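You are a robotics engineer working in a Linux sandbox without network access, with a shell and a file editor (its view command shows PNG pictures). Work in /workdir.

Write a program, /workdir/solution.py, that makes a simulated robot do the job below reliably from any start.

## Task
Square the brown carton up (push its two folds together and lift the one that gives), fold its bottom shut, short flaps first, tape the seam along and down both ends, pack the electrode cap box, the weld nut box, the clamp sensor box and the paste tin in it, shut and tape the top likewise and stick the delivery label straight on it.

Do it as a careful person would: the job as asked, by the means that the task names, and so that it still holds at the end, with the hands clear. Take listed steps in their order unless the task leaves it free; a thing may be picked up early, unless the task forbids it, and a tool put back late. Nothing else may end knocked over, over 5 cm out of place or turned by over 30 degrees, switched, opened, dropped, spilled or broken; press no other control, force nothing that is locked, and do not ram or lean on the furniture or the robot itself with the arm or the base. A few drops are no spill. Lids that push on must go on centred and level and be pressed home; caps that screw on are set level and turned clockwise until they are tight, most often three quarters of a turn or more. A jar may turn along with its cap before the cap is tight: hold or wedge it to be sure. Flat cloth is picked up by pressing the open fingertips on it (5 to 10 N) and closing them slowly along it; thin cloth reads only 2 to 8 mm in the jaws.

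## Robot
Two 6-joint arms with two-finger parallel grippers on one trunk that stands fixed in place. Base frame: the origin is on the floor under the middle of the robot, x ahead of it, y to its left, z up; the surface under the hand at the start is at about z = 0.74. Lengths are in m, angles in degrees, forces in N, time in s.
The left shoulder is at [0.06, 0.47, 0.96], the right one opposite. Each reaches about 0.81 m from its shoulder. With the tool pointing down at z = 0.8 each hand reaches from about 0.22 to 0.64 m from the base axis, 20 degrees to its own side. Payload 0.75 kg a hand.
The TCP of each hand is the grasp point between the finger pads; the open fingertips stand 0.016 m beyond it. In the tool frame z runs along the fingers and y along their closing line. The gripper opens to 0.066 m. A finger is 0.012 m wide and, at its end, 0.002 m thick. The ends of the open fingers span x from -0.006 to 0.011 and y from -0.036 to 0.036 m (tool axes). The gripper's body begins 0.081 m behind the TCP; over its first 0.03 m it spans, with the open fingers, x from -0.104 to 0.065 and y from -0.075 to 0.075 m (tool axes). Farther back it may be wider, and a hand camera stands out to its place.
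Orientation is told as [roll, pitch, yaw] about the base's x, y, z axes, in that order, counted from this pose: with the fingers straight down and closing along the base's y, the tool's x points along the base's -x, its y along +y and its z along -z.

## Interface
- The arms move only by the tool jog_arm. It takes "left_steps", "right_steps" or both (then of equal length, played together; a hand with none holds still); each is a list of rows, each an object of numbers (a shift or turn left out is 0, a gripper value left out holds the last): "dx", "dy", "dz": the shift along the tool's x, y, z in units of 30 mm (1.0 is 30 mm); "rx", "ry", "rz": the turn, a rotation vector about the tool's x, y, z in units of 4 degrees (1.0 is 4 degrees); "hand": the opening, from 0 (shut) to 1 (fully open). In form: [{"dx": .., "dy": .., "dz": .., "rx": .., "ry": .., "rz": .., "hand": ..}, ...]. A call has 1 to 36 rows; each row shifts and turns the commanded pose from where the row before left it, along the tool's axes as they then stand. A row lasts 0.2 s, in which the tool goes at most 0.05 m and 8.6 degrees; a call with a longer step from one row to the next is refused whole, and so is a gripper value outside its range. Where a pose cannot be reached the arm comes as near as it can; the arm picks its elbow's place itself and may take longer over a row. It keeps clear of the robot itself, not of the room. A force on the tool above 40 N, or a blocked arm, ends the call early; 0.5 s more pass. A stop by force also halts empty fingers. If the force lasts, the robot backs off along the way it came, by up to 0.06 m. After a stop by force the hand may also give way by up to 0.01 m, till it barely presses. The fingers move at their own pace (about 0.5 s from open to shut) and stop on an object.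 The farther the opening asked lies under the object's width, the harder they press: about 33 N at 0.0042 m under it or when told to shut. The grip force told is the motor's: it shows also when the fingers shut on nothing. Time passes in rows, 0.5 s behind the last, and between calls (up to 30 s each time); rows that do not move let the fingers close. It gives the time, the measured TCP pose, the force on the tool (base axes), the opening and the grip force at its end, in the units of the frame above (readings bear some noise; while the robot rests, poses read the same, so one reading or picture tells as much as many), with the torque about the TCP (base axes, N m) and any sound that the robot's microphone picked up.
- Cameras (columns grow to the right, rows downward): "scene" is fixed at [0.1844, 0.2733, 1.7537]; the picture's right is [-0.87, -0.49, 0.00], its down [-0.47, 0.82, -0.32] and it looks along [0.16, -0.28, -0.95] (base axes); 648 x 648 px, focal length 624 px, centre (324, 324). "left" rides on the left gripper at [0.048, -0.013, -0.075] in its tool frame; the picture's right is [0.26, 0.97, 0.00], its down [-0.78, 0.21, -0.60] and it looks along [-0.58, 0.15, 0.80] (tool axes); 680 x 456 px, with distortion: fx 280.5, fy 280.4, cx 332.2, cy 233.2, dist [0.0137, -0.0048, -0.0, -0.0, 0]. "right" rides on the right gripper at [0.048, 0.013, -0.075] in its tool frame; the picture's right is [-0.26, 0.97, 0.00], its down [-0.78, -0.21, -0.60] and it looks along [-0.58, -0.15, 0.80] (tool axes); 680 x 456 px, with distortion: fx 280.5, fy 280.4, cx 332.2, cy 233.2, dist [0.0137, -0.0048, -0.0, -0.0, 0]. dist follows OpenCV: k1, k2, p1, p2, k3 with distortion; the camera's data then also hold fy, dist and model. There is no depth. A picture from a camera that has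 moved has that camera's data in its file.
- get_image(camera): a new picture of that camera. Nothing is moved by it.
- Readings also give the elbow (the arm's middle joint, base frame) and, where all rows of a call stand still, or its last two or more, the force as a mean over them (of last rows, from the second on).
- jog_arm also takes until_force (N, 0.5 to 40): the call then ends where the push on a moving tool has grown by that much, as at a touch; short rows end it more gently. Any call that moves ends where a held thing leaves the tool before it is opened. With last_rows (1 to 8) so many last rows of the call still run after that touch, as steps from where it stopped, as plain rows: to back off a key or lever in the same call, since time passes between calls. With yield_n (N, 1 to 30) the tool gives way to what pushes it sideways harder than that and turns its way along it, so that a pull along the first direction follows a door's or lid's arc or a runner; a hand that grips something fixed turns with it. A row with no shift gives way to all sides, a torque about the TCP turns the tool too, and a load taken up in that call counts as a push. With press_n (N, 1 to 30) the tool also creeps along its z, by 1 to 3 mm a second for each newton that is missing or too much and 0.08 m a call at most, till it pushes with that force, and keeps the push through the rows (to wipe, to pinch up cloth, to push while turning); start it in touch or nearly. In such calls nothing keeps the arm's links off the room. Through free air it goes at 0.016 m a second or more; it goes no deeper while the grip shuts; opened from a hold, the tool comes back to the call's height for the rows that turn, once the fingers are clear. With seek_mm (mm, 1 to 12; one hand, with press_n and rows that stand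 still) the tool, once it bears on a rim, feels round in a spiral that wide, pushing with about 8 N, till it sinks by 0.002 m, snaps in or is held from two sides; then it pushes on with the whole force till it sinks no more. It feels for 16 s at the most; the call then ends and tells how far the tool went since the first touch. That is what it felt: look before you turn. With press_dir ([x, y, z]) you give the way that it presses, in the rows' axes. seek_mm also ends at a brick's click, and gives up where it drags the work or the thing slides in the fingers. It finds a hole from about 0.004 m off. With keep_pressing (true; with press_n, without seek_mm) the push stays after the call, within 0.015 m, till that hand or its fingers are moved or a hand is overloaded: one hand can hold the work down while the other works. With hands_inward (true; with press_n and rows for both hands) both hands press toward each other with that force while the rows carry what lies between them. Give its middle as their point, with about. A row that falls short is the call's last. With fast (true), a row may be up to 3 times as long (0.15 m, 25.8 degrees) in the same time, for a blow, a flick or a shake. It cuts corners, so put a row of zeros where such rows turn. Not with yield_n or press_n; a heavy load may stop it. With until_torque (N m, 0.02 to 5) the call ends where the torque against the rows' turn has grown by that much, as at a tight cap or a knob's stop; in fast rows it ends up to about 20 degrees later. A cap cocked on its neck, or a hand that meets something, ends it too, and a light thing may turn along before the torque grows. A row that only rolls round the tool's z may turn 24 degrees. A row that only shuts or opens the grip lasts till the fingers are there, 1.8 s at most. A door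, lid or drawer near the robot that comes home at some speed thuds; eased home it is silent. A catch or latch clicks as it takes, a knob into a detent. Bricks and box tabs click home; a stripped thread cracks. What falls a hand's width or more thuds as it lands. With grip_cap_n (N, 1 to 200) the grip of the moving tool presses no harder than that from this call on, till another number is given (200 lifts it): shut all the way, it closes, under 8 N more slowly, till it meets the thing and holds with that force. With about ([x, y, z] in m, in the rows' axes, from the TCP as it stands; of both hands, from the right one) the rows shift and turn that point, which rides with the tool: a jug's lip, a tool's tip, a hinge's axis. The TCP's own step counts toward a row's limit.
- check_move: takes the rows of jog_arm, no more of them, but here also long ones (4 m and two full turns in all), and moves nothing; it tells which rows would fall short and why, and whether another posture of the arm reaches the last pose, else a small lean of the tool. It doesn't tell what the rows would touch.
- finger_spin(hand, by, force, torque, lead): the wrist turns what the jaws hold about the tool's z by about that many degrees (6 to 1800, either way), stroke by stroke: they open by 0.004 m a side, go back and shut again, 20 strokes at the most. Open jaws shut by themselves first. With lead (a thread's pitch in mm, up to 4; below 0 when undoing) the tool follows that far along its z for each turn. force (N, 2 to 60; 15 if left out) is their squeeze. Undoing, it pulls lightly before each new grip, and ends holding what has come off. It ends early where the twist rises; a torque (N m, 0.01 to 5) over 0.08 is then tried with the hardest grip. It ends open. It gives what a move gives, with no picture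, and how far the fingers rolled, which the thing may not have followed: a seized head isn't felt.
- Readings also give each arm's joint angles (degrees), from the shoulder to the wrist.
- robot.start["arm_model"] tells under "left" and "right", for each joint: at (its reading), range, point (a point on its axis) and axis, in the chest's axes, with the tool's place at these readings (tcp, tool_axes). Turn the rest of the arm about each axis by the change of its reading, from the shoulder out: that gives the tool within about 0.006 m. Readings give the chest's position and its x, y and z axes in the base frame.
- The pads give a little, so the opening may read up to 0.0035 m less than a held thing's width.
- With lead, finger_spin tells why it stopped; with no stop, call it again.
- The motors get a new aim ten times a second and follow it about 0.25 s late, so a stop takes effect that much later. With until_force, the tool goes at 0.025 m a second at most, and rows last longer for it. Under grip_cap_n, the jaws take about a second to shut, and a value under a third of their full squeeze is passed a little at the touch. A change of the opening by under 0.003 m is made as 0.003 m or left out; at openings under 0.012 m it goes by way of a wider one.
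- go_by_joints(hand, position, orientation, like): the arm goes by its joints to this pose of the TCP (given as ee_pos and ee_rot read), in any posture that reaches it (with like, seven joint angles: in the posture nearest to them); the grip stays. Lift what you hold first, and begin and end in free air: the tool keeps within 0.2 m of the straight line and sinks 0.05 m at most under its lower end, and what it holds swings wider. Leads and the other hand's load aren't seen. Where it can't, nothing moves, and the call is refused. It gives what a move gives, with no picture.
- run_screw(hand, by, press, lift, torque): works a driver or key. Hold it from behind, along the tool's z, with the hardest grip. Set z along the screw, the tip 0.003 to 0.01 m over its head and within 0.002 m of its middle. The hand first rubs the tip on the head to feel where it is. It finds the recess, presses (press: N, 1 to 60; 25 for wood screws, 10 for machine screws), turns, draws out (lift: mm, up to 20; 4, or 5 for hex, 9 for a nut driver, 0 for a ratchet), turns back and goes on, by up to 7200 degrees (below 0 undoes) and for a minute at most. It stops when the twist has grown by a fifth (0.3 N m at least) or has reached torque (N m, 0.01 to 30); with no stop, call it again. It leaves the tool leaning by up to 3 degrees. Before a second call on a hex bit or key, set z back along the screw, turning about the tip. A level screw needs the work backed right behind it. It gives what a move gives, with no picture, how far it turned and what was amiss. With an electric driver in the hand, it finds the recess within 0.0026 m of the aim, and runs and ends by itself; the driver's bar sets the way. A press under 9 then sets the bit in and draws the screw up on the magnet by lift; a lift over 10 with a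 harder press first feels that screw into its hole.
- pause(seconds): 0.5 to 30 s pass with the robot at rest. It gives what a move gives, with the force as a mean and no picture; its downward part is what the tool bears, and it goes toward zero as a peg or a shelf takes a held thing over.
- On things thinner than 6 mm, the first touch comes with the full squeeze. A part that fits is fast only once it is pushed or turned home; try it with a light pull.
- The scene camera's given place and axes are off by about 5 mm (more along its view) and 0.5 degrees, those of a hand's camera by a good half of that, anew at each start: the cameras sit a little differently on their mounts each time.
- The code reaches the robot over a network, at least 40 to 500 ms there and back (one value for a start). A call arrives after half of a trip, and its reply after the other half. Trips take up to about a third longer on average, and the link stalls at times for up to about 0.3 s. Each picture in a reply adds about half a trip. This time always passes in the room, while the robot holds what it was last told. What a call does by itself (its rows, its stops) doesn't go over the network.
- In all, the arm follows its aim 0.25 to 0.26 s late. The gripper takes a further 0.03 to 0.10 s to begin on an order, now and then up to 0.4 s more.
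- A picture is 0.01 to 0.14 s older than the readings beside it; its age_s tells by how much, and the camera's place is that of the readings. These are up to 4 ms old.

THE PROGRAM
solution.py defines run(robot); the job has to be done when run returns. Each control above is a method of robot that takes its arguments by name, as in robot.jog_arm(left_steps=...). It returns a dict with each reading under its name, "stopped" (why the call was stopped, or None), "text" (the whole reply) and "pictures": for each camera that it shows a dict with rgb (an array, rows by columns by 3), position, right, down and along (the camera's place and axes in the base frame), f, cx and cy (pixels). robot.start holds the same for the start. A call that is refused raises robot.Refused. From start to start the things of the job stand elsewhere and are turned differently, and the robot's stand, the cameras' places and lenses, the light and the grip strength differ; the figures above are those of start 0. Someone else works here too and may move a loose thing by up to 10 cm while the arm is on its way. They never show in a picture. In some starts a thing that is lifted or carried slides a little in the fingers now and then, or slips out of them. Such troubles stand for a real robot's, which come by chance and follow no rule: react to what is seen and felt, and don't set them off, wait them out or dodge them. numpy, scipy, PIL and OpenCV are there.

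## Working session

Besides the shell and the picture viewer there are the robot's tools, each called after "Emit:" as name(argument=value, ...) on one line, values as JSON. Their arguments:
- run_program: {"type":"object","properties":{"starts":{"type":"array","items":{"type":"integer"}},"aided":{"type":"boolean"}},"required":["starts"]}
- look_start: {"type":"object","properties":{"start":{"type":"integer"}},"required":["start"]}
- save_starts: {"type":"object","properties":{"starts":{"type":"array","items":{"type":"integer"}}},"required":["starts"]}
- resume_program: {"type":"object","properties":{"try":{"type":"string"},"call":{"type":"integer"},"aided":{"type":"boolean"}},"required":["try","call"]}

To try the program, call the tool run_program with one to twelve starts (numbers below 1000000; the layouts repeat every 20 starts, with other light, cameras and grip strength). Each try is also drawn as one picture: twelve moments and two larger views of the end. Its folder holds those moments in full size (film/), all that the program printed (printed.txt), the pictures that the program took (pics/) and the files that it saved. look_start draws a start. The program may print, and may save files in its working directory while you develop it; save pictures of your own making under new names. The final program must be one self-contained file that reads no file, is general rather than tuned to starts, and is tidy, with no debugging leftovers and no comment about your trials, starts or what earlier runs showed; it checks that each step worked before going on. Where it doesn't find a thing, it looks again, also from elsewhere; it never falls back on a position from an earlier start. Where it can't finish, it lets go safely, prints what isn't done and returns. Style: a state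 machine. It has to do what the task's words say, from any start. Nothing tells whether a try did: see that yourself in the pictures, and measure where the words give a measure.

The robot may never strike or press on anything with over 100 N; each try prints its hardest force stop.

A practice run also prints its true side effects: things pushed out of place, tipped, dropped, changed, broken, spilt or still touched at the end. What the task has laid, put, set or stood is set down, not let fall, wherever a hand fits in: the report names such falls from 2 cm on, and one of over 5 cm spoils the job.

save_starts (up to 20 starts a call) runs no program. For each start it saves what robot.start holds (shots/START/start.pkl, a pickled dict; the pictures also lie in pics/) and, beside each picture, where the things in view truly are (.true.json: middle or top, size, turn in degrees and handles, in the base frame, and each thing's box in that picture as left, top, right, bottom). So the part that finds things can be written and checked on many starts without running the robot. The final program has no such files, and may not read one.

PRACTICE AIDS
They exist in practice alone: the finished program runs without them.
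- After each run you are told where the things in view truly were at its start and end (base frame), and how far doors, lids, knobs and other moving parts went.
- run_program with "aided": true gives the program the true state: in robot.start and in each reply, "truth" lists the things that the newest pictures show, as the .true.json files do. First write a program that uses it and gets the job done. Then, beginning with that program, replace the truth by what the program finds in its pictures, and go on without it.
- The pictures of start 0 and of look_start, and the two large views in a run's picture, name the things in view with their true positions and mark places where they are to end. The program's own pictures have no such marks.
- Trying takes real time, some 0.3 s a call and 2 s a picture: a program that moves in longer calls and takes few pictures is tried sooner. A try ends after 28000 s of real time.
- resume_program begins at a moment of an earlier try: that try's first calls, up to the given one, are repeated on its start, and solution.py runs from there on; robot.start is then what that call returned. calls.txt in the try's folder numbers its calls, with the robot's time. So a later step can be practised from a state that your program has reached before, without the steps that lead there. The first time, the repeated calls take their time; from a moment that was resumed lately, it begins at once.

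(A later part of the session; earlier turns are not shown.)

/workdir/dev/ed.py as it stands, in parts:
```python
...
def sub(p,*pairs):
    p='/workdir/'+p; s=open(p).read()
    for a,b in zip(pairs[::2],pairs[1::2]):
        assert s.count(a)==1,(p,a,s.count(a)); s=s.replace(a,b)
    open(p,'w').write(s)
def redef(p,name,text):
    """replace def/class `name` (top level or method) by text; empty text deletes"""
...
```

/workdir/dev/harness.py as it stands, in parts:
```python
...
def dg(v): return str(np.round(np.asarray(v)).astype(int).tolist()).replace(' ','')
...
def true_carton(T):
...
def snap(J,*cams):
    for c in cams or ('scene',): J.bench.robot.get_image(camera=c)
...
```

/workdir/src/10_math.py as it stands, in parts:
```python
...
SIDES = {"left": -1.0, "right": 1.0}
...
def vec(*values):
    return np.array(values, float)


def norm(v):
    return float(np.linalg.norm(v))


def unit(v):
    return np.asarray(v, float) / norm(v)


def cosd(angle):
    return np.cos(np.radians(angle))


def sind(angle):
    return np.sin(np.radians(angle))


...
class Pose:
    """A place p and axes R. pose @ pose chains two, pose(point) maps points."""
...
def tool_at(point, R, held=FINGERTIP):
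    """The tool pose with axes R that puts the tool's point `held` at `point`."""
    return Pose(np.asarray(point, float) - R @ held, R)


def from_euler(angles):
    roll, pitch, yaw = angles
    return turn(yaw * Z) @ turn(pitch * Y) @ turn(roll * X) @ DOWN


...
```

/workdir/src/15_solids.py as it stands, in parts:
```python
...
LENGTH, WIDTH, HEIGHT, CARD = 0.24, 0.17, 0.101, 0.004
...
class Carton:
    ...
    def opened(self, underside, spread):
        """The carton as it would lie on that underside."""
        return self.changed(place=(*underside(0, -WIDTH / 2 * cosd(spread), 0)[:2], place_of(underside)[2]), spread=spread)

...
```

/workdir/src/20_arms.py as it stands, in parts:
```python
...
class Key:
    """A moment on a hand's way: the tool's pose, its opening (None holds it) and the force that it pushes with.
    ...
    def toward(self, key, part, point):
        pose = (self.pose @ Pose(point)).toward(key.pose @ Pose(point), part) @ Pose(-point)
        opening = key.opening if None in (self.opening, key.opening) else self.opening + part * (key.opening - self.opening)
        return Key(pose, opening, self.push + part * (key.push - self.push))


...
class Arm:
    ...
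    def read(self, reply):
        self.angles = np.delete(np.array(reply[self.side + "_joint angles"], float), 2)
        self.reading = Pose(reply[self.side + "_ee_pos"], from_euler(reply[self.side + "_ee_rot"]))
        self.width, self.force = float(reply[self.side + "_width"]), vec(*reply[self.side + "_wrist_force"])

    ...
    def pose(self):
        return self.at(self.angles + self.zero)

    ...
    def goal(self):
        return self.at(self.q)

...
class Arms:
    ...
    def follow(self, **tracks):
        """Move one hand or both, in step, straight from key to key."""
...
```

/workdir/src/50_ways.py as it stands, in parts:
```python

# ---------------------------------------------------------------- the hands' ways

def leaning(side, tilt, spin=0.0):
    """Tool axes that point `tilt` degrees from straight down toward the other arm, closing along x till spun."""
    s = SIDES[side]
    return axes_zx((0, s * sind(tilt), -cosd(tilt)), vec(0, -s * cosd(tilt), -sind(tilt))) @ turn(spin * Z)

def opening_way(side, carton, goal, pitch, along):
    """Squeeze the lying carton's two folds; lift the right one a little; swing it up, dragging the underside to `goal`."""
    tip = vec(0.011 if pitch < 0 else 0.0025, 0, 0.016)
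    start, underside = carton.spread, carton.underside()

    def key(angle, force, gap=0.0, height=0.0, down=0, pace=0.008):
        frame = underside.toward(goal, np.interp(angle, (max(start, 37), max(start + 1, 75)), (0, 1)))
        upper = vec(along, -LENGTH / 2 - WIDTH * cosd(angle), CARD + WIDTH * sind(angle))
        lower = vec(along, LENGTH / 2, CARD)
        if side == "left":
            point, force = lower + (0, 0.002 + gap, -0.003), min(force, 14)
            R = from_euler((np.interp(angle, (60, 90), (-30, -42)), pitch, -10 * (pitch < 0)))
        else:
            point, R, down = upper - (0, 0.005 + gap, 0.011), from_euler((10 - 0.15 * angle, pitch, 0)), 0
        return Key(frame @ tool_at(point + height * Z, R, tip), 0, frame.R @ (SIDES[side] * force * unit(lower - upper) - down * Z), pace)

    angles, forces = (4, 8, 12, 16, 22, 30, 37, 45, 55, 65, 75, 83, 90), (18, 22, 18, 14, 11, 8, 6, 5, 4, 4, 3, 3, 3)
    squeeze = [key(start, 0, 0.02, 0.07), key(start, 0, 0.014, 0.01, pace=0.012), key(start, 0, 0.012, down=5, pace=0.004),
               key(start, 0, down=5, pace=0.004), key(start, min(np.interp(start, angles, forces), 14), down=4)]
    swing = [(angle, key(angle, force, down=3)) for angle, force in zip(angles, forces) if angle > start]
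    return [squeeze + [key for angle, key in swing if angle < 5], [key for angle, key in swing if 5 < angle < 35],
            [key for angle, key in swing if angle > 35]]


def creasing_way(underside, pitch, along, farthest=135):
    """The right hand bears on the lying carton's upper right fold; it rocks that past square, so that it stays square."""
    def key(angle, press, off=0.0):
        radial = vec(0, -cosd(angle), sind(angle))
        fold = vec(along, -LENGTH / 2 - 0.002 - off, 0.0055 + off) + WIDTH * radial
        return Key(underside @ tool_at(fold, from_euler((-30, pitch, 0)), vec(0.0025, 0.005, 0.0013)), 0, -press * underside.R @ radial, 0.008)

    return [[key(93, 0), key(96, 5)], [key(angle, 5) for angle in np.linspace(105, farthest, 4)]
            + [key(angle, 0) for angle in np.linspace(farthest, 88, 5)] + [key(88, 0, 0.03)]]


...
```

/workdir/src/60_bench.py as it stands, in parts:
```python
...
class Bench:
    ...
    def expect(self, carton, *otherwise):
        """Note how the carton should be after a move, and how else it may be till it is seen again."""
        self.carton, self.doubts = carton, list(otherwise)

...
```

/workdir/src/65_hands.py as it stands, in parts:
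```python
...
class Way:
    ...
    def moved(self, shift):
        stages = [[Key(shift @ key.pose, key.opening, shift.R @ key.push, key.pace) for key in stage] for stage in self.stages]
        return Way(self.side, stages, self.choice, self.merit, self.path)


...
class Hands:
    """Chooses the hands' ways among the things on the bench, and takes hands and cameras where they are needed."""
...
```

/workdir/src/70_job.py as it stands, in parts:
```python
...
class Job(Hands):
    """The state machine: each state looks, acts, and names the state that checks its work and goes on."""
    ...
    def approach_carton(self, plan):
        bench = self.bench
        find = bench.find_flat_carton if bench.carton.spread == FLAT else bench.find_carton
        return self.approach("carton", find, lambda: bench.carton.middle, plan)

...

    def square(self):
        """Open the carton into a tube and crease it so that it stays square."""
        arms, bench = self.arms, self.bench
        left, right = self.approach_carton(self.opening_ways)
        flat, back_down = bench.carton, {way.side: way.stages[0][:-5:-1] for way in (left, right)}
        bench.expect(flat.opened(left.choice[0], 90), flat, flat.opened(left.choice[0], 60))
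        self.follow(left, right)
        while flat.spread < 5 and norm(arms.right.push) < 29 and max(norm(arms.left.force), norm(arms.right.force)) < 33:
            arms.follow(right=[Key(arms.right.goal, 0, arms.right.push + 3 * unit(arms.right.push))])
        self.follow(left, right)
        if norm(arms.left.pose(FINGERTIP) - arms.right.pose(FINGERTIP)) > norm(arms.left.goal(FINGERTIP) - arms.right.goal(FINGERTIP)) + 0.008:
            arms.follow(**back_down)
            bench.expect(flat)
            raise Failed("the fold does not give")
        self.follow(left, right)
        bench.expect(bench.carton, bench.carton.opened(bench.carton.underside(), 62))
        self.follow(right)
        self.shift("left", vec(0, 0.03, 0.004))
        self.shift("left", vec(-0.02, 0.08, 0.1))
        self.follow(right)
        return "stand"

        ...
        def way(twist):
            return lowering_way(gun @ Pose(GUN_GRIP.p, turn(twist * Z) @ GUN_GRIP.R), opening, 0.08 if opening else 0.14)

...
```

```bash
cd /workdir; cat dev/b.sh dev/harness.py dev/x2.py; cat dev/dry.py; cat dev/two.sh; cat dev/ed.py; ls dev runs | head -150
```

```text
#!/bin/bash
# b.sh "RESUME" "UNTIL" RECOVER ["python line"] [extra.py] : development build
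cd /workdir; { cat src/*.py dev/harness.py; [ -n "$5" ] && cat dev/$5; echo "RESUME=${1:-None}"; echo "UNTIL='$2'.split()"; echo "RECOVER=${3:-0}"; echo "$4"; } > solution.py; python3 -m py_compile solution.py


# ======== development harness
import sys
TRACE={}; OUT=sys.stdout
import pickle, sys, types, traceback, time, glob, os
np.set_printoptions(precision=3, suppress=True, linewidth=200)
def mm(v): return str(np.round(np.asarray(v)*1000).astype(int).tolist()).replace(' ','')
def dg(v): return str(np.round(np.asarray(v)).astype(int).tolist()).replace(' ','')
def pl(p): return '(%d,%d,%.1f)'%(round(p[0]*1000),round(p[1]*1000),p[2])
class Proxy:
    def __init__(s, robot): s.r=robot; s.n=0; s.t=0; s.Refused=robot.Refused; s.start=robot.start; s.truth={}; s.last=None; s.pics=0
    def __getattr__(s, name):
        f=getattr(s.r,name)
        def call(**k):
            s.n+=1
            r=f(**k); s.last=r if 'left_wrist_force' in r else s.last; s.t=r.get('time',s.t)
            if name=='get_image': s.pics+=1
            for t in r.get('truth') or []: s.truth[t['name']]=t
            if r.get('stopped'): print('   STOP #%d t%d'%(s.n,s.t),r['stopped'],'F',dg(r['left_wrist_force']),dg(r['right_wrist_force']))
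            for l in r['text'].split('\n'):
                if 'heard' in l or 'short' in l or 'left the' in l or 'slid' in l: print('   NOTE #%d t%d'%(s.n,s.t),l[:200])
            return r
        return call
def true_carton(T):
    try:
        w=[np.array(T[n]['centre']) for n in ('brown carton','brown carton back wall','brown carton left wall')]
    except KeyError: return '?'
    c=(w[0]+w[1])/2; d=w[2]-c
    s='%s z%d'%(pl([c[0],c[1],heading(d)-90]),c[2]*1000)
    s+=' sp%s'%T['brown carton left wall'].get('now')
    for e in ('bottom','top'):
        a=[T.get('brown carton %s %s flap'%(n,e),{}).get('now') or 0 for n in WALLS]
        if max(np.abs(a))>2: s+=' %s%s'%(e[0],dg(a))
    return s.replace(', ',',')
def hook(J,P):
    b=J.bench
    def wrapf(name,show):
        f=getattr(Bench,name)
        def g(self,*a):
            if name in ('find_carton','find_grip','find_gun') and len(a[0])<5:
                vs=[copy.copy(v) for v in a[0]]
                for v in vs: v.maps={}; v.rgb=cv2.imencode('.png',v.rgb)[1]
                pickle.dump((vs,self.carton,self.doubts,dict(P.truth),{n:(self.arms[n].pose,self.arms[n].solids()) for n in SIDES},self.gun),open('%s_%d.pkl'%(name[5:],P.n),'wb'))
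            r=f(self,*a)
            try: print('   #%d t%d %s %s %s'%(P.n,P.t,name[5:],'ok' if r else 'NO',show(r,*a)))
            except Exception as e: print('   log',name,repr(e))
            return r
        setattr(Bench,name,g)
    def tr(n):
        t=P.truth.get(n)
        return '' if not t else '| %s %s'%(mm(t['centre']),t.get('yaw'))
    def sc(r,*a):
        c=b.carton; return '%s sp%.0f %s'%(pl(c.place),c.spread,dg(c.flaps))+(' | '+true_carton(P.truth) if P.truth else '')
    wrapf('find_carton',sc); wrapf('find_flat_carton',sc)
    wrapf('find_item',lambda r,it,v:'%s %s %s'%(it.name[:5],pl(place_of(it.pose)),tr(it.name)))
    wrapf('find_gun',lambda r,v:'%s %s'%(pl(place_of(b.gun)),str(P.truth.get('red tape gun',{}).get('handles',''))[:150]))
    wrapf('find_label',lambda r,v:'%s %s'%(pl(place_of(b.label)),tr('delivery label')))
    wrapf('find_grip',lambda r,v,g:'%s %s'%(mm((g.inverse()@r).p),rotvec((g.inverse()@r).R).round(1)))
    en=Hands.enter
    def enter(self,*ways):
        print('   #%d enter'%P.n,*['%s %.1f %s'%(w.side[0],w.merit,short(w.choice)) for w in ways]); en(self,*ways)
    Hands.enter=enter
def trace(J,P,every=1,cams=('scene',)):
    fo=Arms.follow
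    def follow(self,**tr):
        n=len(next(iter(tr.values())))
        for i in range(0,n,every):
            fo(self,**{s:k[i:i+every] for s,k in tr.items()}); snap(J,*cams)
            print('     #%d k%d'%(P.n,min(i+every,n)-1),*['%s%s e%s F%s w%.1f'%(s[0],mm(self[s].pose.p),mm(self[s].pose.p-self[s].goal.p),dg(P.last[s+'_wrist_force']),self[s].width*1000) for s in tr],true_carton(P.truth))
    Arms.follow=follow
    return lambda: setattr(Arms,'follow',fo)
def short(c):
    if isinstance(c,Pose): return 'P'+mm(c.p)+dg(to_euler(c.R))
    if isinstance(c,(tuple,list)): return '('+','.join(map(short,c))+')'
    return '%.3g'%c if isinstance(c,(float,int,np.number)) else str(c)
def register():
    m=types.ModuleType('sol'); m.__dict__.update(globals()); sys.modules['sol']=m
    for v in list(globals().values()):
        if isinstance(v,type) and v.__module__==Pose.__module__ and v is not Pose: v.__module__='sol'
    Pose.__module__='sol'
def save(J,P,state):
    J.robot=J.arms.robot=J.bench.robot=None
    pickle.dump((J,P.n,state),open('state_%d.pkl'%P.n,'wb'))
    J.robot=J.arms.robot=J.bench.robot=P
def snap(J,*cams):
    for c in cams or ('scene',): J.bench.robot.get_image(camera=c)
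def run(robot):
    sys.stdout=open('log.txt','w',buffering=1)
    register(); P=Proxy(robot); state='survey'
    if RESUME:
        J,P.n,state=pickle.load(open('/workdir/runs/%s/state_%d.pkl'%RESUME[:2],'rb'))
        J.robot=J.arms.robot=J.bench.robot=P; J.arms.note(robot.start)
        if len(RESUME)>2: state=RESUME[2]
    else: J=Job(P)
    hook(J,P); step=Job.step; t0=time.process_time()
    def stepped(self,state):
        print('#%d t%d cpu%d pic%d == %s'%(P.n,P.t,time.process_time()-t0,P.pics,state)); save(self,P,state)
        if state in UNTIL and (not RESUME or P.n>RESUME[1]): raise SystemExit
        undo=trace(self,P,*TRACE[state]) if state in TRACE else lambda:0
        try:
            r=step(self,state); undo(); return r
        except (Failed,robot.Refused) as e:
            print('   FAILED #%d'%P.n,e,[f.name for f in traceback.extract_tb(e.__traceback__)][2:])
            if not RECOVER: snap(self,'scene','left','right'); print(true_carton(P.truth)); raise SystemExit
            raise
    Job.step=stepped
    try: J.run(state)
    except SystemExit: pass
    except Exception: traceback.print_exc(file=sys.stdout)
    print('end #%d t%d cpu%d'%(P.n,P.t,time.process_time()-t0)); sys.stdout=OUT
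_cw=creasing_way
def creasing_way(U,pitch,along):
    global KEY
    def key(angle, press, off=0.0):
        radial = vec(0, -cosd(angle), sind(angle))
        fold = vec(along, -LENGTH / 2 - 0.002 - off, 0.0055 + off) + WIDTH * radial
        return Key(U @ tool_at(fold, from_euler((-30, pitch, 0)), vec(0.0025, 0.005, 0.0013)), 0, -press * U.R @ radial, 0.008)
    KEYS[round(U.p[1],4),pitch,along]=key
    return [[key(93,0),key(96,5)],[key(97,5)]]
KEYS={}
def stand(self):
    arms,P=self.arms,self.robot; key=list(KEYS.values())[-1]
    def sp():
        snap(self); T=P.truth; return '%.1f/%.1f'%(T['brown carton left wall']['now'],180-T['brown carton back wall']['now'])
    at=97
    for A,hold in ((110,0),(110,10),(110,0),(133,0),(133,0),(133,10),(133,0)):
        arms.follow(right=[key(a,5) for a in np.linspace(at,A,7)[1:]]); o=[sp()]
        if hold: P.pause(seconds=hold)
        arms.follow(right=[key(a,0) for a in np.linspace(A,60,8)]); at=60; o.append(sp())
        print('#%d t%d'%(P.n,P.t),A,hold,o,true_carton(P.truth))
Job.stand=stand
exec(open('/workdir/dev/off.py').read())
import traceback
class FR:
    class Refused(Exception): pass
    start={}
def fake(s):
    def note(self,r):
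        for n in SIDES:
            a=self[n]
            if not hasattr(a,'q'): a.q=PARK.copy(); a.width=0.066; a.force=0*Z; a.angles=a.q; a.reading=forward(n,a.q); continue
            a.angles=a.q; a.reading=forward(n,a.q)
            if a.opening is not None:
                a.width=a.opening
                if a.opening==0:
                    p=a.goal.p; b=J.bench
                    for it in b.items:
                        if it.pose and norm(it.pose.p-p)<0.03: a.width=it.size[1]
                    if b.gun and norm(b.gun(GUN_GRIP.p)-p)<0.02 : a.width=0.02
                    elif J.state=='fold_long': a.width=0.004
                    elif J.state.startswith('label'): a.width=0.0005
                    if a.load.thing: a.width=a.load.width
    Arms.note=note
    def jog(self,**k): J.rows+=max(len(v) for v in k.values() if isinstance(v,list)); self.note(None)
    Arms.jog=jog
    global J
    J=Job(FR()); J.rows=0; b=J.bench; J.log=[]
    place,gun,label,items,fx=pickle.load(open('/workdir/dev/lay%d.pkl'%s,'rb'))
    b.carton=Carton(place,lying=True,spread=FLAT); b.gun=Pose(*gun); b.label=Pose(*label); b.feeder=[FEEDER.moved(b.label)]
    for it,p in zip(b.items,items): it.pose=Pose(*p)
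    b.fixtures=[Solid(Pose(p,R),z) for p,R,z in fx]
    b.pictures=lambda *a:[]
    for n in dir(b):
        if n.startswith('find_'): setattr(b,n,lambda *a:True)
    def fc(v): b.expect(b.carton); return True
    b.find_carton=fc; b.find_grip=lambda v,g:g
    en=J.enter
    def enter(*ways):
        J.log[-1]+=' '+'/'.join(explain(J,w) for w in ways if w.merit<LIM) if min(w.merit for w in ways)<LIM else ''
        en(*ways)
    J.enter=enter
    pk=J.park
    def park(side):
        if sys._getframe(1).f_code.co_name=='watch': J.log[-1]+=' PARK'+side[0]
        pk(side)
    J.park=park
    mi=J.move_item
    def move_item(it,*a): J.log[-1]+=' >'+it.name[:2]; mi(it,*a)
    J.move_item=move_item
    return J
def explain(J,w):
    if w.path is None: return w.side[0]+'X'
    a=J.arms[w.side]; P=np.array(w.path); cf=[comfort(q) for q in P]; i=int(np.argmin(cf)); o='%s%.1f'%(w.side[0],w.merit)
    if cf[i]<w.merit+0.11: return o+'q%s@%d/%d'%(str(P[i].round().astype(int).tolist()).replace(' ',''),i,len(P))
    b=J.bench; wd=a.width; ws=[]
    for k in filled_in(sum(w.stages,[])): wd=wd if k.opening is None else k.opening; ws.append(wd)
    G={'table':FURNITURE[:1],'plat':FURNITURE[1:],'leaf':b.fixtures,'feed':b.feeder,'gun':[p.moved(b.gun) for p in GUN_PARTS] if b.gun else [],'carton':b.carton.solids(),**{it.name[:2]:[it.solid()] for it in b.items if it.pose}}
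    r=[]
    for n,g in G.items():
        for soft in (0,1):
            d=[a.clearance(q,Crowd(g),None if soft else x)/(0.015 if soft else 0.02) for q,x in zip(P,ws)] if g else [9]
            r.append((abs(min(d)-w.merit),n,int(np.argmin(d))))
    return o+'%s@%d/%d'%(*min(r)[1:],len(P))
LIM=float(os.environ.get('LIM',0.5))
def dry(s,until=None):
    J=fake(s); J.state='clear'; t0=time.time()
    try:
        while J.state and J.state!=until and len(J.log)<60:
            J.log.append(J.state+':'); t=time.time(); J.state=getattr(J,J.state)()
            if time.time()-t>8: J.log[-1]+=' [%.0fs]'%(time.time()-t)
    except Failed as e: J.log[-1]+=' FAILED %s @%s'%(e,[f.lineno and f.name for f in traceback.extract_tb(e.__traceback__)][1:])
    print(s,J.spot,'%ds rows%d'%(time.time()-t0,J.rows),' '.join(l for l in J.log if not l.endswith(':')),flush=True)
    return J
if __name__=='__main__':
    for s in map(int,sys.argv[1:]): dry(s)
#!/bin/bash
# two.sh script starts... : split over two cores
export OMP_NUM_THREADS=1 OPENBLAS_NUM_THREADS=1
s=$1; shift; a=(); b=(); i=0; for x in "$@"; do if ((i++%2)); then b+=($x); else a+=($x); fi; done
python3 /workdir/dev/$s ${a[@]} > /tmp/a.txt 2>&1 & python3 /workdir/dev/$s ${b[@]} > /tmp/b.txt 2>&1; wait; cat /tmp/a.txt /tmp/b.txt
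import re
def sub(p,*pairs):
    p='/workdir/'+p; s=open(p).read()
    for a,b in zip(pairs[::2],pairs[1::2]):
        assert s.count(a)==1,(p,a,s.count(a)); s=s.replace(a,b)
    open(p,'w').write(s)
def redef(p,name,text):
    """replace def/class `name` (top level or method) by text; empty text deletes"""
    p='/workdir/'+p; L=open(p).read().split('\n'); text=text.strip('\n'); dep=lambda l:len(l)-len(l.lstrip())
    idx=[i for i,l in enumerate(L) if re.match(r'\s*(def|class) %s\b'%name,l) and (not text or dep(l)==dep(text))]
    assert len(idx)==1,(name,idx); i=idx[0]; j=i+1
    while j<len(L) and (not L[j].strip() or dep(L[j])>dep(L[i])): j+=1
    if text:
        while not L[j-1].strip(): j-=1
        L[i:j]=text.split('\n')
    else: del L[i:j]
    open(p,'w').write('\n'.join(L))
dev:
b.sh
cal1.py
cal2.py
col.py
core.py
crop.py
design.py
det1.py
det2.py
det3.py
det4.py
det5.py
det6.py
det7.py
dry.py
e1.py
e10.py
e11.py
e12.py
e13.py
e14.py
e15.py
e16.py
e17.py
e18.py
e19.py
e2.py
e20.py
e21.py
e22.py
e23.py
e24.py
e25.py
e26.py
e27.py
e28.py
e29.py
e2b.py
e3.py
e4.py
e5.py
e6.py
e7.py
e8.py
e9.py
ed.py
fit.py
fit2.py
fit3.py
fric.py
harness.py
hooks.py
lay.py
lay0.pkl
lay1.pkl
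lay10.pkl
lay11.pkl
lay12.pkl
lay13.pkl
lay14.pkl
lay15.pkl
lay16.pkl
lay17.pkl
lay18.pkl
lay19.pkl
lay2.pkl
lay2.py
lay3.pkl
lay4.pkl
lay5.pkl
lay6.pkl
lay7.pkl
lay8.pkl
lay9.pkl
laydraw.py
lib.py
mk.sh
mk2.sh
mont.py
off.py
ov.py
sfm.py
spot.py
spot2.py
spot3.py
spot4.py
stiff.py
two.sh
vis.py
x1.py
x2.py
x3.py

runs:
002_start7
003_start7
004_start7
005_start4
006_start5
006_start7
007_start7
008_start7
009_start7
010_start7
011_start7
012_start7
013_start7
014_start7
015_start7
016_start7
017_start7
018_start7
019_start7
020_start7
021_start7
022_start7
023_start7
024_start3
024_start7
025_start3
026_start7
027_start7
028_start7
029_start7
030_start7
031_start7
032_start7
033_start7
034_start7
035_start7
036_start7
037_start7
038_start7
039_start7
040_start7
041_start7
042_start7
043_start7
044_start7
045_start7
046_start7
047_start7
048_start7
049_start7
050_start7
051_start7
052_start7
053_start7
054_start7
```

View /workdir/start0/pics/000_scene.png

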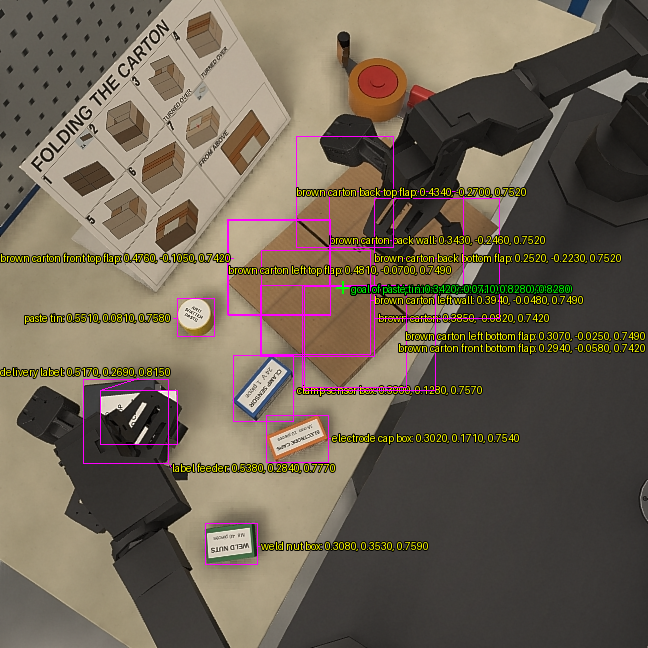

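```bash
cd /workdir; cat runs/061_start7/log.txt | head -80; cat runs/069_start7/log.txt runs/070_start7/log.txt; cat dev/x1.py
```

```text
#54 t0 cpu0 pic0 == square
   #54 enter l 1.0 (P[340,-198,740][180,0,-180],0,-0.03) r 1.0 (P[340,-198,740][180,0,-180],0,-0.01)
   #59 t157 flat_carton ok (329,-252,-0.2) sp2 [0,0,0,0] | (335,-250,0.0) z747 sp2.0
   STOP #60 t162 stopped in row 14 (left hand): the force on the tool passed its limit at 40 N (the readings are from after the stop); the commanded pose is now the measured one F [4,-4,4] [-1,1,-2]
   FAILED #60 stopped in row 14 (left hand): the force on the tool passed its limit at 40 N (the readings are from after the stop); the commanded pose is now the measured one ['square', 'follow', 'follow', 'play', 'jog']
(335,-250,0.0) z747 sp2.0
end #63 t162 cpu0
#54 t0 cpu0 pic0 == exp
   #54 enter l 1.0 (P[340,-198,740][180,0,-180],0,-0.03) r 1.0 (P[340,-198,740][180,0,-180],0,-0.01)
   #59 t157 flat_carton ok (328,-252,-0.1) sp2 [0,0,0,0] | (335,-250,0.0) z747 sp2.0
up [302,-31,751] e [1,0,0] F [-5,9,6] [59,42,92,38,25,27]
down0 [302,-33,741] e [1,0,0] F [-5,8,6] [59,43,91,39,24,26]
 slide [302,-37,742] e [1,0,1] F [-7,10,4] [59,44,90,38,25,27]
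 slide [301,-41,742] e [0,0,1] F [-6,10,4] [59,44,89,37,25,28]
 slide [302,-45,742] e [1,1,1] F [-6,11,3] [59,45,88,36,25,29]
up [301,-30,750] e [0,1,-1] F [8,-12,-8] [59,42,92,38,25,27]
down3 [301,-30,739] e [0,3,-2] F [-7,12,9] [59,43,91,39,24,26]
 slide [303,-33,740] e [1,4,-1] F [-6,11,5] [59,44,90,38,25,27]
 slide [303,-36,739] e [2,5,-2] F [-8,17,13] [59,44,89,37,25,28]
 slide [304,-39,739] e [3,6,-2] F [-7,17,12] [59,45,88,36,25,29]
up [301,-31,750] e [0,0,-1] F [8,-12,-9] [59,42,92,38,25,27]
down5 [300,-29,739] e [-1,4,-2] F [-11,19,16] [59,43,91,39,24,26]
 slide [300,-31,739] e [-1,6,-2] F [-9,20,16] [59,44,90,38,25,27]
 slide [302,-34,739] e [1,7,-2] F [-9,20,15] [59,44,89,37,25,28]
 slide [303,-38,739] e [2,7,-2] F [-10,20,15] [59,45,88,36,25,29]
up [301,-32,750] e [0,-1,-1] F [7,-10,-8] [59,42,92,38,25,27]
down8 [299,-28,739] e [-2,5,-2] F [-8,17,18] [59,43,91,39,24,26]
 slide [300,-29,739] e [0,8,-2] F [-12,26,24] [59,44,90,38,25,27]
   STOP #78 t182 stopped in row 1 (left hand): the force on the tool passed its limit at 40 N (the readings are from after the stop); the commanded pose is now the measured one F [3,-6,0] [-3,1,-1]
 slide [302,-31,739] e [0,0,0] F [3,-6,0] [58,44,90,37,26,28]
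 slide [298,-42,740] e [-3,3,-1] F [-5,9,3] [59,45,88,36,25,29]
up [303,-35,762] e [2,-4,11] F [7,-12,-7] [59,42,92,38,25,27]
whole [300,-44,745] e [-1,2,4] F [-6,10,4] [59,45,88,36,25,29]
end #81 t187 cpu0
def exp(self):
    arms,b,P=self.arms,self.bench,self.robot
    snap(self); 
    def und():
        t=P.truth['brown carton left wall']; return level((t['pivot'][0]-0.007,t['pivot'][1]-0.002,TABLE),wrap(heading(t['axis']),180))@Pose((0,0.17*cosd(t['now'])-0.12,0))
    def trial(wl,hl,wr,hr,F):
        U=und()
        def key(side,angle,force,gap=0,height=0,down=2,pace=0.008):
            upper=vec(-0.02,-LENGTH/2-WIDTH*cosd(angle),0.004+WIDTH*sind(angle)); lower=vec(-0.02,LENGTH/2,0.004)
            push=SIDES[side]*(force if side=='right' else min(force,14))*unit(lower-upper)
            if side=='left':
                edge=vec(0.0025,-wl/2-0.002,0.016); h=(wl+0.004)*0.5 if hl is None else hl
                return Key(U@tool_at(lower+(0,gap,h-0.004+height),from_euler((-30,0,0)),edge),wl,U.R@(push-Z*down*(hl is None)),pace)
            if wr is None:
                return Key(U@tool_at(upper-(0,0.005+gap,0.011-height),from_euler((10-0.15*angle,0,0)),vec(0.0025,0,0.016)),0,U.R@push,pace)
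            edge=vec(0.0025,wr/2+0.002,0.016); h=(wr+0.004)*0.5 if hr is None else hr
            return Key(U@tool_at(upper+(0,-gap,h-0.01+height),from_euler((30,0,0)),edge),wr,U.R@(push-Z*down*(hr is None)*(angle<3)),pace)
        def go(*a): arms.follow(**{s:[key(s,*k) for k in a] for s in SIDES})
        def rd():
            snap(self); l,r=arms.left,arms.right
            return 'eL%s eR%s F%d/%d sp%s'%(mm(l.pose.p-l.goal.p),mm(r.pose.p-r.goal.p),P.last['left_wrist_force'][1],P.last['right_wrist_force'][1],P.truth['brown carton left wall']['now'])
        go((2,0,0.012,0.012,0),(2,0,0.01,0,3)); o=[]
        go((2,0,0,0,3,0.004),(2,14),(2,14))
        for f in (17,20,23,26,29,32):
            go((F,f),(F,f)); snap(self); sp=P.truth['brown carton left wall']['now']; o.append('%d/%d:%.1f'%(P.last['left_wrist_force'][1],P.last['right_wrist_force'][1],sp))
            if sp>3: break
        o.append(rd())
        go((F,4),(2,4),(2,0),(2,0,0.012,0.005,0)); snap(self)
        print('#%d'%P.n,wl,hl,wr,hr,F,*o,'rest',P.truth['brown carton left wall']['now'],pl(place_of(und())))
    for a in TRIALS:
        try: trial(*a)
        except Failed as e: print(a,e); self.shift('left',vec(0,0.02,0.02)); self.shift('right',vec(0,-0.02,0.02)); snap(self)
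Job.exp=exp
TRIALS=[(0,None,None,None,4),(0.004,None,None,None,4),(0.008,None,None,None,4),(0.004,None,0.016,None,4),(0.004,None,0.012,None,4),(0,None,0.016,None,4),(0,None,None,None,8),(0,0.004,None,None,4)]cat: runs/061_start7/log.txt: No such file or directory
```

```bash
cd /workdir; cat > /tmp/e.py <<'EOF'
exec(open('/workdir/dev/ed.py').read())
redef('src/50_ways.py','opening_way','''
def opening_way(side, carton, goal, pitch, along):
    """Feel for the table; squeeze the lying carton's folds; lift the right one a little; swing it up, dragging the underside to `goal`."""
    tip = vec(0.011 if pitch < 0 else 0.0025, 0, 0.016)
    start, underside = carton.spread, carton.underside()

    def key(angle, force, gap=0.0, height=0.0, down=0, pace=0.008):
        frame = underside.toward(goal, np.interp(angle, (max(start, 37), max(start + 1, 75)), (0, 1)))
        upper = vec(along, -LENGTH / 2 - WIDTH * cosd(angle), CARD + WIDTH * sind(angle))
        lower = vec(along, LENGTH / 2, CARD)
        if side == "left":
            point, force = lower + (0, 0.002 + gap, SKIMMING - CARD), min(force, 14)
            R = from_euler((np.interp(angle, (60, 90), (-30, -42)), pitch, -10 * (pitch < 0)))
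        else:
            point, R, down = upper - (0, 0.005 + gap, 0.01), from_euler((10 - 0.15 * angle, pitch, 0)), 0
        return Key(frame @ tool_at(point + height * Z, R, tip), 0, frame.R @ (SIDES[side] * force * unit(lower - upper) - down * Z), pace)

    angles, forces = (4, 8, 12, 16, 22, 30, 37, 45, 55, 65, 75, 83, 90), (18, 22, 18, 14, 11, 8, 6, 5, 4, 4, 3, 3, 3)
    feel = [key(start, 0, 0.02, 0.07), key(start, 0, 0.014, 0.01, pace=0.012), key(start, 0, 0.014, -FEELING, pace=0.003)]
    squeeze = [key(start, 0, 0.014, 0.008), key(start, 0, 0.012, pace=0.004), key(start, 0, pace=0.004),
               key(start, min(np.interp(start, angles, forces), 14), down=2)]
    swing = [(angle, key(angle, force, down=2)) for angle, force in zip(angles, forces) if angle > start]
    return [feel, squeeze + [key for angle, key in swing if angle < 5], [key for angle, key in swing if 5 < angle < 35],
            [key for angle, key in swing if angle > 35]]
''')
sub('src/50_ways.py','''# ---------------------------------------------------------------- the hands' ways
''','''# ---------------------------------------------------------------- the hands' ways

SKIMMING, FEELING = 0.0015, 0.008

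''')
sub('src/70_job.py','''        flat, back_down = bench.carton, {way.side: way.stages[0][:-5:-1] for way in (left, right)}
        bench.expect(flat.opened(left.choice[0], 90), flat, flat.opened(left.choice[0], 60))
''','''        self.follow(left, right)
        left, right = (way.moved(Pose(self.felt_height(way.side) * Z)) for way in (left, right))
        flat, back_down = bench.carton, {way.side: way.stages[0][::-1] for way in (left, right)}
        bench.expect(flat.opened(left.choice[0], 90), flat, flat.opened(left.choice[0], 60))
''','''    def square(self):
''','''    def felt_height(self, side):
        """How much higher than expected a hand has met the table; zero if it has not met it."""
        held_up = (self.arms[side].pose.p - self.arms[side].goal.p)[2]
        return held_up - FEELING + SKIMMING if held_up > 0.0015 else 0.0

    def square(self):
''')
EOF
python3 /tmp/e.py; cat >> dev/x2.py <<'EOF'
_fh=Job.felt_height
def fh(self,s):
    r=_fh(self,s); print('felt',s,round(r*1000,1),dg(self.arms[s].force)); return r
Job.felt_height=fh
EOF
dev/b.sh "('061_start7',54)" "" 0 "" x2.py
```

```text
(no output)
```

Emit:
resume_program(try="061_start7", call=54, aided=true)

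```text
start 7: the program ran to its end; ended at 300 s after 47 calls; force stops 0; side effects: none; picture: runs/071_start7/film.png
truly, at the start (base frame, m): brown carton middle [0.335, -0.165, 0.742], turned -90.0 degrees; electrode cap box middle [0.25, 0.025, 0.754], turned -2.0 degrees; brown carton inside top [0.29, -0.165, 0.828], turned -90.0 degrees; weld nut box middle [0.396, 0.162, 0.759], turned -178.0 degrees; clamp sensor box middle [0.402, 0.024, 0.757], turned 55.0 degrees; paste tin middle [0.276, 0.214, 0.758], turned 58.0 degrees; delivery label middle [0.5, 0.075, 0.815], turned -90.0 degrees; brown carton back top flap middle [0.429, -0.335, 0.752], turned to 0.0 degrees (shut 90.0, open 0.0); brown carton back wall middle [0.335, -0.335, 0.752], turned to 178.0 degrees (shut 90.0, open 0.0); leaflet middle [0.669, -0.27, 0.873], turned -90.0 degrees; brown carton front top flap middle [0.429, -0.165, 0.742], turned to 0.0 degrees (shut 90.0, open 0.0); brown carton left top flap middle [0.425, -0.13, 0.749], turned to 0.0 degrees (shut 90.0, open 0.0); brown carton left wall middle [0.335, -0.13, 0.749], turned to 2.0 degrees (shut 90.0, open 0.0); brown carton back bottom flap middle [0.241, -0.335, 0.752], turned to 0.0 degrees (shut 90.0, open 0.0); red tape gun middle [0.374, -0.566, 0.769], turned 10.0 degrees; brown carton front bottom flap middle [0.241, -0.165, 0.742], turned to 0.0 degrees (shut 90.0, open 0.0)
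truly, at the end (base frame, m): brown carton middle [0.351, -0.184, 0.742], turned -90.0 degrees; electrode cap box middle [0.407, 0.243, 0.754], turned 0.0 degrees; brown carton inside top [0.306, -0.183, 0.828], turned -90.0 degrees; weld nut box middle [0.396, 0.162, 0.759], turned -178.0 degrees; clamp sensor box middle [0.285, 0.321, 0.757], turned 0.0 degrees; paste tin middle [0.276, 0.214, 0.758], turned 58.0 degrees; delivery label middle [0.5, 0.075, 0.815], turned -90.0 degrees; brown carton back wall middle [0.35, -0.313, 0.855], turned to 139.7 degrees (shut 90.0, open 0.0); brown carton back bottom flap middle [0.256, -0.313, 0.855], turned to 0.0 degrees (shut 90.0, open 0.0); brown carton right bottom flap middle [0.26, -0.369, 0.797], turned to -0.0 degrees (shut 90.0, open 0.0); brown carton right top flap middle [0.439, -0.37, 0.797], turned to -0.0 degrees (shut 90.0, open 0.0); brown carton back top flap middle [0.444, -0.314, 0.855], turned to 0.0 degrees (shut 90.0, open 0.0); brown carton left bottom flap middle [0.261, -0.127, 0.8], turned to 0.0 degrees (shut 90.0, open 0.0); brown carton left wall middle [0.351, -0.127, 0.8], turned to 40.3 degrees (shut 90.0, open 0.0); red tape gun middle [0.374, -0.566, 0.769], turned 10.0 degrees; brown carton left top flap middle [0.441, -0.128, 0.8], turned to 0.0 degrees (shut 90.0, open 0.0)
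truly, parts that move: brown carton back top flap turns from 90 (shut) to 0 (open) degrees: 0 at the start, 0 to 0 on the way, 0 at the end; brown carton back wall turns from 90 (shut) to 0 (open) degrees: 178 at the start, 71.7 to 178 on the way, 139.7 at the end; brown carton front top flap turns from 90 (shut) to 0 (open) degrees: 0 at the start, 0 to 0.1 on the way, 0.1 at the end; brown carton left top flap turns from 90 (shut) to 0 (open) degrees: 0 at the start, 0 to 0 on the way, 0 at the end; brown carton left wall turns from 90 (shut) to 0 (open) degrees: 2 at the start, 2 to 108.3 on the way, 40.3 at the end; brown carton back bottom flap turns from 90 (shut) to 0 (open) degrees: 0 at the start, 0 to 0 on the way, 0 at the end; brown carton front bottom flap turns from 90 (shut) to 0 (open) degrees: 0 at the start, 0 to 0.2 on the way, 0.2 at the end; brown carton left bottom flap turns from 90 (shut) to 0 (open) degrees: 0 at the start, 0 to 0 on the way, 0 at the end
```

```bash
cd /workdir; cat runs/071*/log.txt
```

```text
#54 t0 cpu0 pic0 == square
   #54 enter l 1.0 (P[340,-198,740][180,0,-180],0,-0.03) r 1.0 (P[340,-198,740][180,0,-180],0,-0.01)
   #59 t157 flat_carton ok (328,-252,-0.2) sp2 [0,0,0,0] | (335,-250,0.0) z747 sp2.0
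felt left -0.6 [-9,16,15]
felt right -2.5 [-8,-1,25]
#71 t186 cpu0 pic3 == stand
#75 t194 110 0 ['108.3/108.3', '44.6/44.6'] (350,-250,-0.5) z803 sp44.6
#80 t217 110 10 ['44.6/44.6', '44.6/44.6'] (350,-250,-0.5) z803 sp44.6
#84 t229 110 0 ['44.6/44.6', '44.6/44.6'] (350,-250,-0.5) z803 sp44.6
#88 t244 133 0 ['41.3/41.3', '41.3/41.3'] (350,-248,-0.2) z800 sp41.3
#92 t259 133 0 ['41.2/41.2', '41.2/41.2'] (350,-248,-0.2) z799 sp41.2
#97 t284 133 10 ['40.9/40.9', '40.8/40.8'] (350,-248,-0.2) z799 sp40.8
#101 t299 133 0 ['40.3/40.3', '40.3/40.3'] (350,-248,-0.2) z798 sp40.3
end #101 t299 cpu0
```

```bash
cd /workdir; cat > dev/x2.py <<'EOF'
def square(self):
    arms,bench,P=self.arms,self.bench,self.robot
    left, right = self.approach_carton(self.opening_ways)
    self.follow(left, right)
    left, right = (way.moved(Pose(self.felt_height(way.side) * Z)) for way in (left, right))
    self.follow(left, right)
    while norm(arms.right.push) < 29 and max(norm(arms.left.force), norm(arms.right.force)) < 33:
        arms.follow(right=[Key(arms.right.goal, 0, arms.right.push + 3 * unit(arms.right.push))])
    self.follow(left, right); self.follow(left, right)
    U=left.choice[0]
    def key(angle,f):
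        upper = vec(-0.01, -LENGTH / 2 - WIDTH * cosd(angle), CARD + WIDTH * sind(angle))
        return Key(U@tool_at(upper - (0, 0.005, 0.01), from_euler((10 - 0.15 * angle, 0, 0)), vec(0.0025,0,0.016)),0,(0,f,0),0.008)
    def sp():
        snap(self); T=P.truth; return '%.1f(t%d)'%(T['brown carton left wall']['now'],P.t)
    at=90
    for A,hold in PLAN:
        arms.follow(right=[key(a,3) for a in np.linspace(at,A,7)[1:]]); o=[sp()]
        if hold: P.pause(seconds=hold)
        arms.follow(right=[key(a,0) for a in np.linspace(A,35,8)]); at=35; o.append(sp())
        P.pause(seconds=5); o.append(sp())
        print('#%d'%(P.n),A,hold,o,true_carton(P.truth))
Job.square=square
PLAN=((90,0),(90,0),(90,20),(90,0),(90,30),(90,0),(100,0))
EOF
dev/b.sh "('061_start7',54)" "" 0 "" x2.py
```

```text
(no output)
```

Emit:
resume_program(try="061_start7", call=54, aided=true)

```text
start 7: the program ran to its end; ended at 356 s after 57 calls; force stops 0; side effects: none; picture: runs/072_start7/film.png
truly, at the start (base frame, m): brown carton middle [0.335, -0.165, 0.742], turned -90.0 degrees; electrode cap box middle [0.25, 0.025, 0.754], turned -2.0 degrees; brown carton inside top [0.29, -0.165, 0.828], turned -90.0 degrees; weld nut box middle [0.396, 0.162, 0.759], turned -178.0 degrees; clamp sensor box middle [0.402, 0.024, 0.757], turned 55.0 degrees; paste tin middle [0.276, 0.214, 0.758], turned 58.0 degrees; delivery label middle [0.5, 0.075, 0.815], turned -90.0 degrees; brown carton back top flap middle [0.429, -0.335, 0.752], turned to 0.0 degrees (shut 90.0, open 0.0); brown carton back wall middle [0.335, -0.335, 0.752], turned to 178.0 degrees (shut 90.0, open 0.0); leaflet middle [0.669, -0.27, 0.873], turned -90.0 degrees; brown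 carton front top flap middle [0.429, -0.165, 0.742], turned to 0.0 degrees (shut 90.0, open 0.0); brown carton left top flap middle [0.425, -0.13, 0.749], turned to 0.0 degrees (shut 90.0, open 0.0); brown carton left wall middle [0.335, -0.13, 0.749], turned to 2.0 degrees (shut 90.0, open 0.0); brown carton back bottom flap middle [0.241, -0.335, 0.752], turned to 0.0 degrees (shut 90.0, open 0.0); red tape gun middle [0.374, -0.566, 0.769], turned 10.0 degrees; brown carton front bottom flap middle [0.241, -0.165, 0.742], turned to 0.0 degrees (shut 90.0, open 0.0)
truly, at the end (base frame, m): brown carton middle [0.356, -0.201, 0.742], turned -87.0 degrees; electrode cap box middle [0.407, 0.243, 0.754], turned 0.0 degrees; brown carton inside top [0.312, -0.203, 0.828], turned -87.0 degrees; weld nut box middle [0.396, 0.162, 0.759], turned -178.0 degrees; clamp sensor box middle [0.285, 0.321, 0.757], turned 0.0 degrees; paste tin middle [0.276, 0.214, 0.758], turned 58.0 degrees; delivery label middle [0.5, 0.075, 0.815], turned -90.0 degrees; brown carton left wall middle [0.353, -0.143, 0.801], turned to 41.2 degrees (shut 90.0, open 0.0); brown carton right wall middle [0.367, -0.386, 0.798], turned to 41.2 degrees (shut 90.0, open 0.0); brown carton right bottom flap middle [0.277, -0.39, 0.798], turned to -0.0 degrees (shut 90.0, open 0.0); brown carton left bottom flap middle [0.263, -0.148, 0.801], turned to 0.0 degrees (shut 90.0, open 0.0); red tape gun middle [0.374, -0.566, 0.769], turned 10.0 degrees; brown carton back wall middle [0.363, -0.328, 0.858], turned to 138.8 degrees (shut 90.0, open 0.0); brown carton back bottom flap middle [0.27, -0.333, 0.857], turned to 0.0 degrees (shut 90.0, open 0.0); brown carton front bottom flap middle [0.262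, -0.206, 0.742], turned to 0.8 degrees (shut 90.0, open 0.0); brown carton left top flap middle [0.443, -0.138, 0.801], turned to 0.0 degrees (shut 90.0, open 0.0)
truly, parts that move: brown carton back top flap turns from 90 (shut) to 0 (open) degrees: 0 at the start, 0 to 0 on the way, 0 at the end; brown carton back wall turns from 90 (shut) to 0 (open) degrees: 178 at the start, 68.5 to 178 on the way, 138.8 at the end; brown carton front top flap turns from 90 (shut) to 0 (open) degrees: 0 at the start, 0 to 0 on the way, 0 at the end; brown carton left top flap turns from 90 (shut) to 0 (open) degrees: 0 at the start, 0 to 0 on the way, 0 at the end; brown carton left wall turns from 90 (shut) to 0 (open) degrees: 2 at the start, 2 to 111.5 on the way, 41.2 at the end; brown carton back bottom flap turns from 90 (shut) to 0 (open) degrees: 0 at the start, 0 to 0 on the way, 0 at the end; brown carton front bottom flap turns from 90 (shut) to 0 (open) degrees: 0 at the start, 0 to 0.9 on the way, 0.8 at the end; brown carton left bottom flap turns from 90 (shut) to 0 (open) degrees: 0 at the start, 0 to 0 on the way, 0 at the end
```

```bash
cd /workdir; cat runs/072*/log.txt
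```

```text
#54 t0 cpu0 pic0 == square
   #54 enter l 1.0 (P[340,-198,740][180,0,-180],0,-0.03) r 1.0 (P[340,-198,740][180,0,-180],0,-0.01)
   #59 t157 flat_carton ok (328,-252,-0.2) sp2 [0,0,0,0] | (335,-250,0.0) z747 sp2.0
#73 90 0 ['91.1(t180)', '31.3(t186)', '31.3(t192)'] (348,-268,0.5) z788 sp31.3
#79 90 0 ['89.8(t199)', '32.3(t204)', '32.3(t210)'] (346,-266,1.2) z788 sp32.3
#86 90 20 ['90.5(t217)', '34.9(t243)', '34.7(t250)'] (346,-264,2.6) z792 sp34.7
#92 90 0 ['91.1(t256)', '35.1(t261)', '34.9(t268)'] (348,-264,3.1) z792 sp34.9
#99 90 30 ['91.4(t274)', '35.7(t310)', '35.5(t316)'] (350,-264,3.3) z792 sp35.5
#105 90 0 ['91.3(t322)', '35.7(t328)', '35.5(t335)'] (352,-264,4.0) z792 sp35.5
#111 100 0 ['111.5(t342)', '41.2(t349)', '41.2(t355)'] (360,-264,3.1) z800 sp41.2
end #111 t355 cpu0
```

```bash
cd /workdir; cat > /tmp/e.py <<'EOF'
exec(open('/workdir/dev/ed.py').read())
sub('src/50_ways.py','''    return [[key(93, 0), key(96, 5)], [key(angle, 5) for angle in np.linspace(105, farthest, 4)]
            + [key(angle, 0) for angle in np.linspace(farthest, 88, 5)] + [key(88, 0, 0.03)]]''',
'''    return [[key(93, 0), key(96, 5)], [key(angle, 5) for angle in np.linspace(105, farthest, 4)],
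            [key(angle, 0) for angle in np.linspace(farthest, 88, 5)] + [key(88, 0, 0.03)]]''')
sub('src/70_job.py','''        self.follow(right)
        return "stand"''','''        self.follow(right)
        self.robot.pause(seconds=20)
        self.follow(right)
        return "stand"''')
EOF
python3 /tmp/e.py; cat > dev/x2.py <<'EOF'
_p=Hands.follow
def fo(self,*w):
    _p(self,*w)
    if STATE[0]: snap(self); print('  #%d t%d'%(self.robot.n,self.robot.t),true_carton(self.robot.truth),dg(self.arms.left.force),dg(self.arms.right.force))
Hands.follow=fo
STATE=[1]
EOF
dev/b.sh "('061_start7',54)" "fold_short" 0 "" x2.py
```

```text
(no output)
```

Emit:
resume_program(try="061_start7", call=54, aided=true)

```text
start 7: the program ran to its end; ended at 257 s after 39 calls; force stops 0; side effects: none; picture: runs/073_start7/film.png
truly, at the start (base frame, m): brown carton middle [0.335, -0.165, 0.742], turned -90.0 degrees; electrode cap box middle [0.25, 0.025, 0.754], turned -2.0 degrees; brown carton inside top [0.29, -0.165, 0.828], turned -90.0 degrees; weld nut box middle [0.396, 0.162, 0.759], turned -178.0 degrees; clamp sensor box middle [0.402, 0.024, 0.757], turned 55.0 degrees; paste tin middle [0.276, 0.214, 0.758], turned 58.0 degrees; delivery label middle [0.5, 0.075, 0.815], turned -90.0 degrees; brown carton back top flap middle [0.429, -0.335, 0.752], turned to 0.0 degrees (shut 90.0, open 0.0); brown carton back wall middle [0.335, -0.335, 0.752], turned to 178.0 degrees (shut 90.0, open 0.0); leaflet middle [0.669, -0.27, 0.873], turned -90.0 degrees; brown carton front top flap middle [0.429, -0.165, 0.742], turned to 0.0 degrees (shut 90.0, open 0.0); brown carton left top flap middle [0.425, -0.13, 0.749], turned to 0.0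 degrees (shut 90.0, open 0.0); brown carton left wall middle [0.335, -0.13, 0.749], turned to 2.0 degrees (shut 90.0, open 0.0); brown carton back bottom flap middle [0.241, -0.335, 0.752], turned to 0.0 degrees (shut 90.0, open 0.0); red tape gun middle [0.374, -0.566, 0.769], turned 10.0 degrees; brown carton front bottom flap middle [0.241, -0.165, 0.742], turned to 0.0 degrees (shut 90.0, open 0.0)
truly, at the end (base frame, m): brown carton middle [0.288, -0.195, 0.876], turned -77.0 degrees; electrode cap box middle [0.407, 0.243, 0.754], turned 0.0 degrees; brown carton inside top [0.372, -0.175, 0.921], turned -77.0 degrees; weld nut box middle [0.396, 0.162, 0.759], turned -178.0 degrees; clamp sensor box middle [0.285, 0.321, 0.757], turned 0.0 degrees; paste tin middle [0.276, 0.214, 0.758], turned 58.0 degrees; delivery label middle [0.5, 0.075, 0.815], turned -90.0 degrees; brown carton right wall middle [0.4, -0.295, 0.876], turned to 89.3 degrees (shut 90.0, open 0.0); brown carton left wall middle [0.345, -0.058, 0.876], turned to 89.3 degrees (shut 90.0, open 0.0); brown carton left bottom flap middle [0.346, -0.058, 0.966], turned to 0.6 degrees (shut 90.0, open 0.0); brown carton right bottom flap middle [0.4, -0.295, 0.966], turned to 0.0 degrees (shut 90.0, open 0.0); brown carton right top flap middle [0.4, -0.295, 0.787], turned to 0.0 degrees (shut 90.0, open 0.0); brown carton left top flap middle [0.345, -0.058, 0.787], turned to -0.0 degrees (shut 90.0, open 0.0); brown carton back wall middle [0.457, -0.158, 0.876], turned to 90.7 degrees (shut 90.0, open 0.0); brown carton back bottom flap middle [0.457, -0.158, 0.97], turned to 0.0 degrees (shut 90.0, open 0.0); brown carton front bottom flap middle [0.288, -0.195, 0.97], turned to 0.2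 degrees (shut 90.0, open 0.0)
truly, parts that move: brown carton back top flap turns from 90 (shut) to 0 (open) degrees: 0 at the start, 0 to 0 on the way, 0 at the end; brown carton back wall turns from 90 (shut) to 0 (open) degrees: 178 at the start, 46.4 to 178 on the way, 90.7 at the end; brown carton front top flap turns from 90 (shut) to 0 (open) degrees: 0 at the start, 0 to 0.1 on the way, 0.1 at the end; brown carton left top flap turns from 90 (shut) to 0 (open) degrees: 0 at the start, 0 to 0 on the way, -0 at the end; brown carton left wall turns from 90 (shut) to 0 (open) degrees: 2 at the start, 2 to 133.6 on the way, 89.3 at the end; brown carton back bottom flap turns from 90 (shut) to 0 (open) degrees: 0 at the start, 0 to 0 on the way, 0 at the end; brown carton front bottom flap turns from 90 (shut) to 0 (open) degrees: 0 at the start, 0 to 0.3 on the way, 0.2 at the end; brown carton left bottom flap turns from 90 (shut) to 0 (open) degrees: 0 at the start, 0 to 0.6 on the way, 0.6 at the end
```

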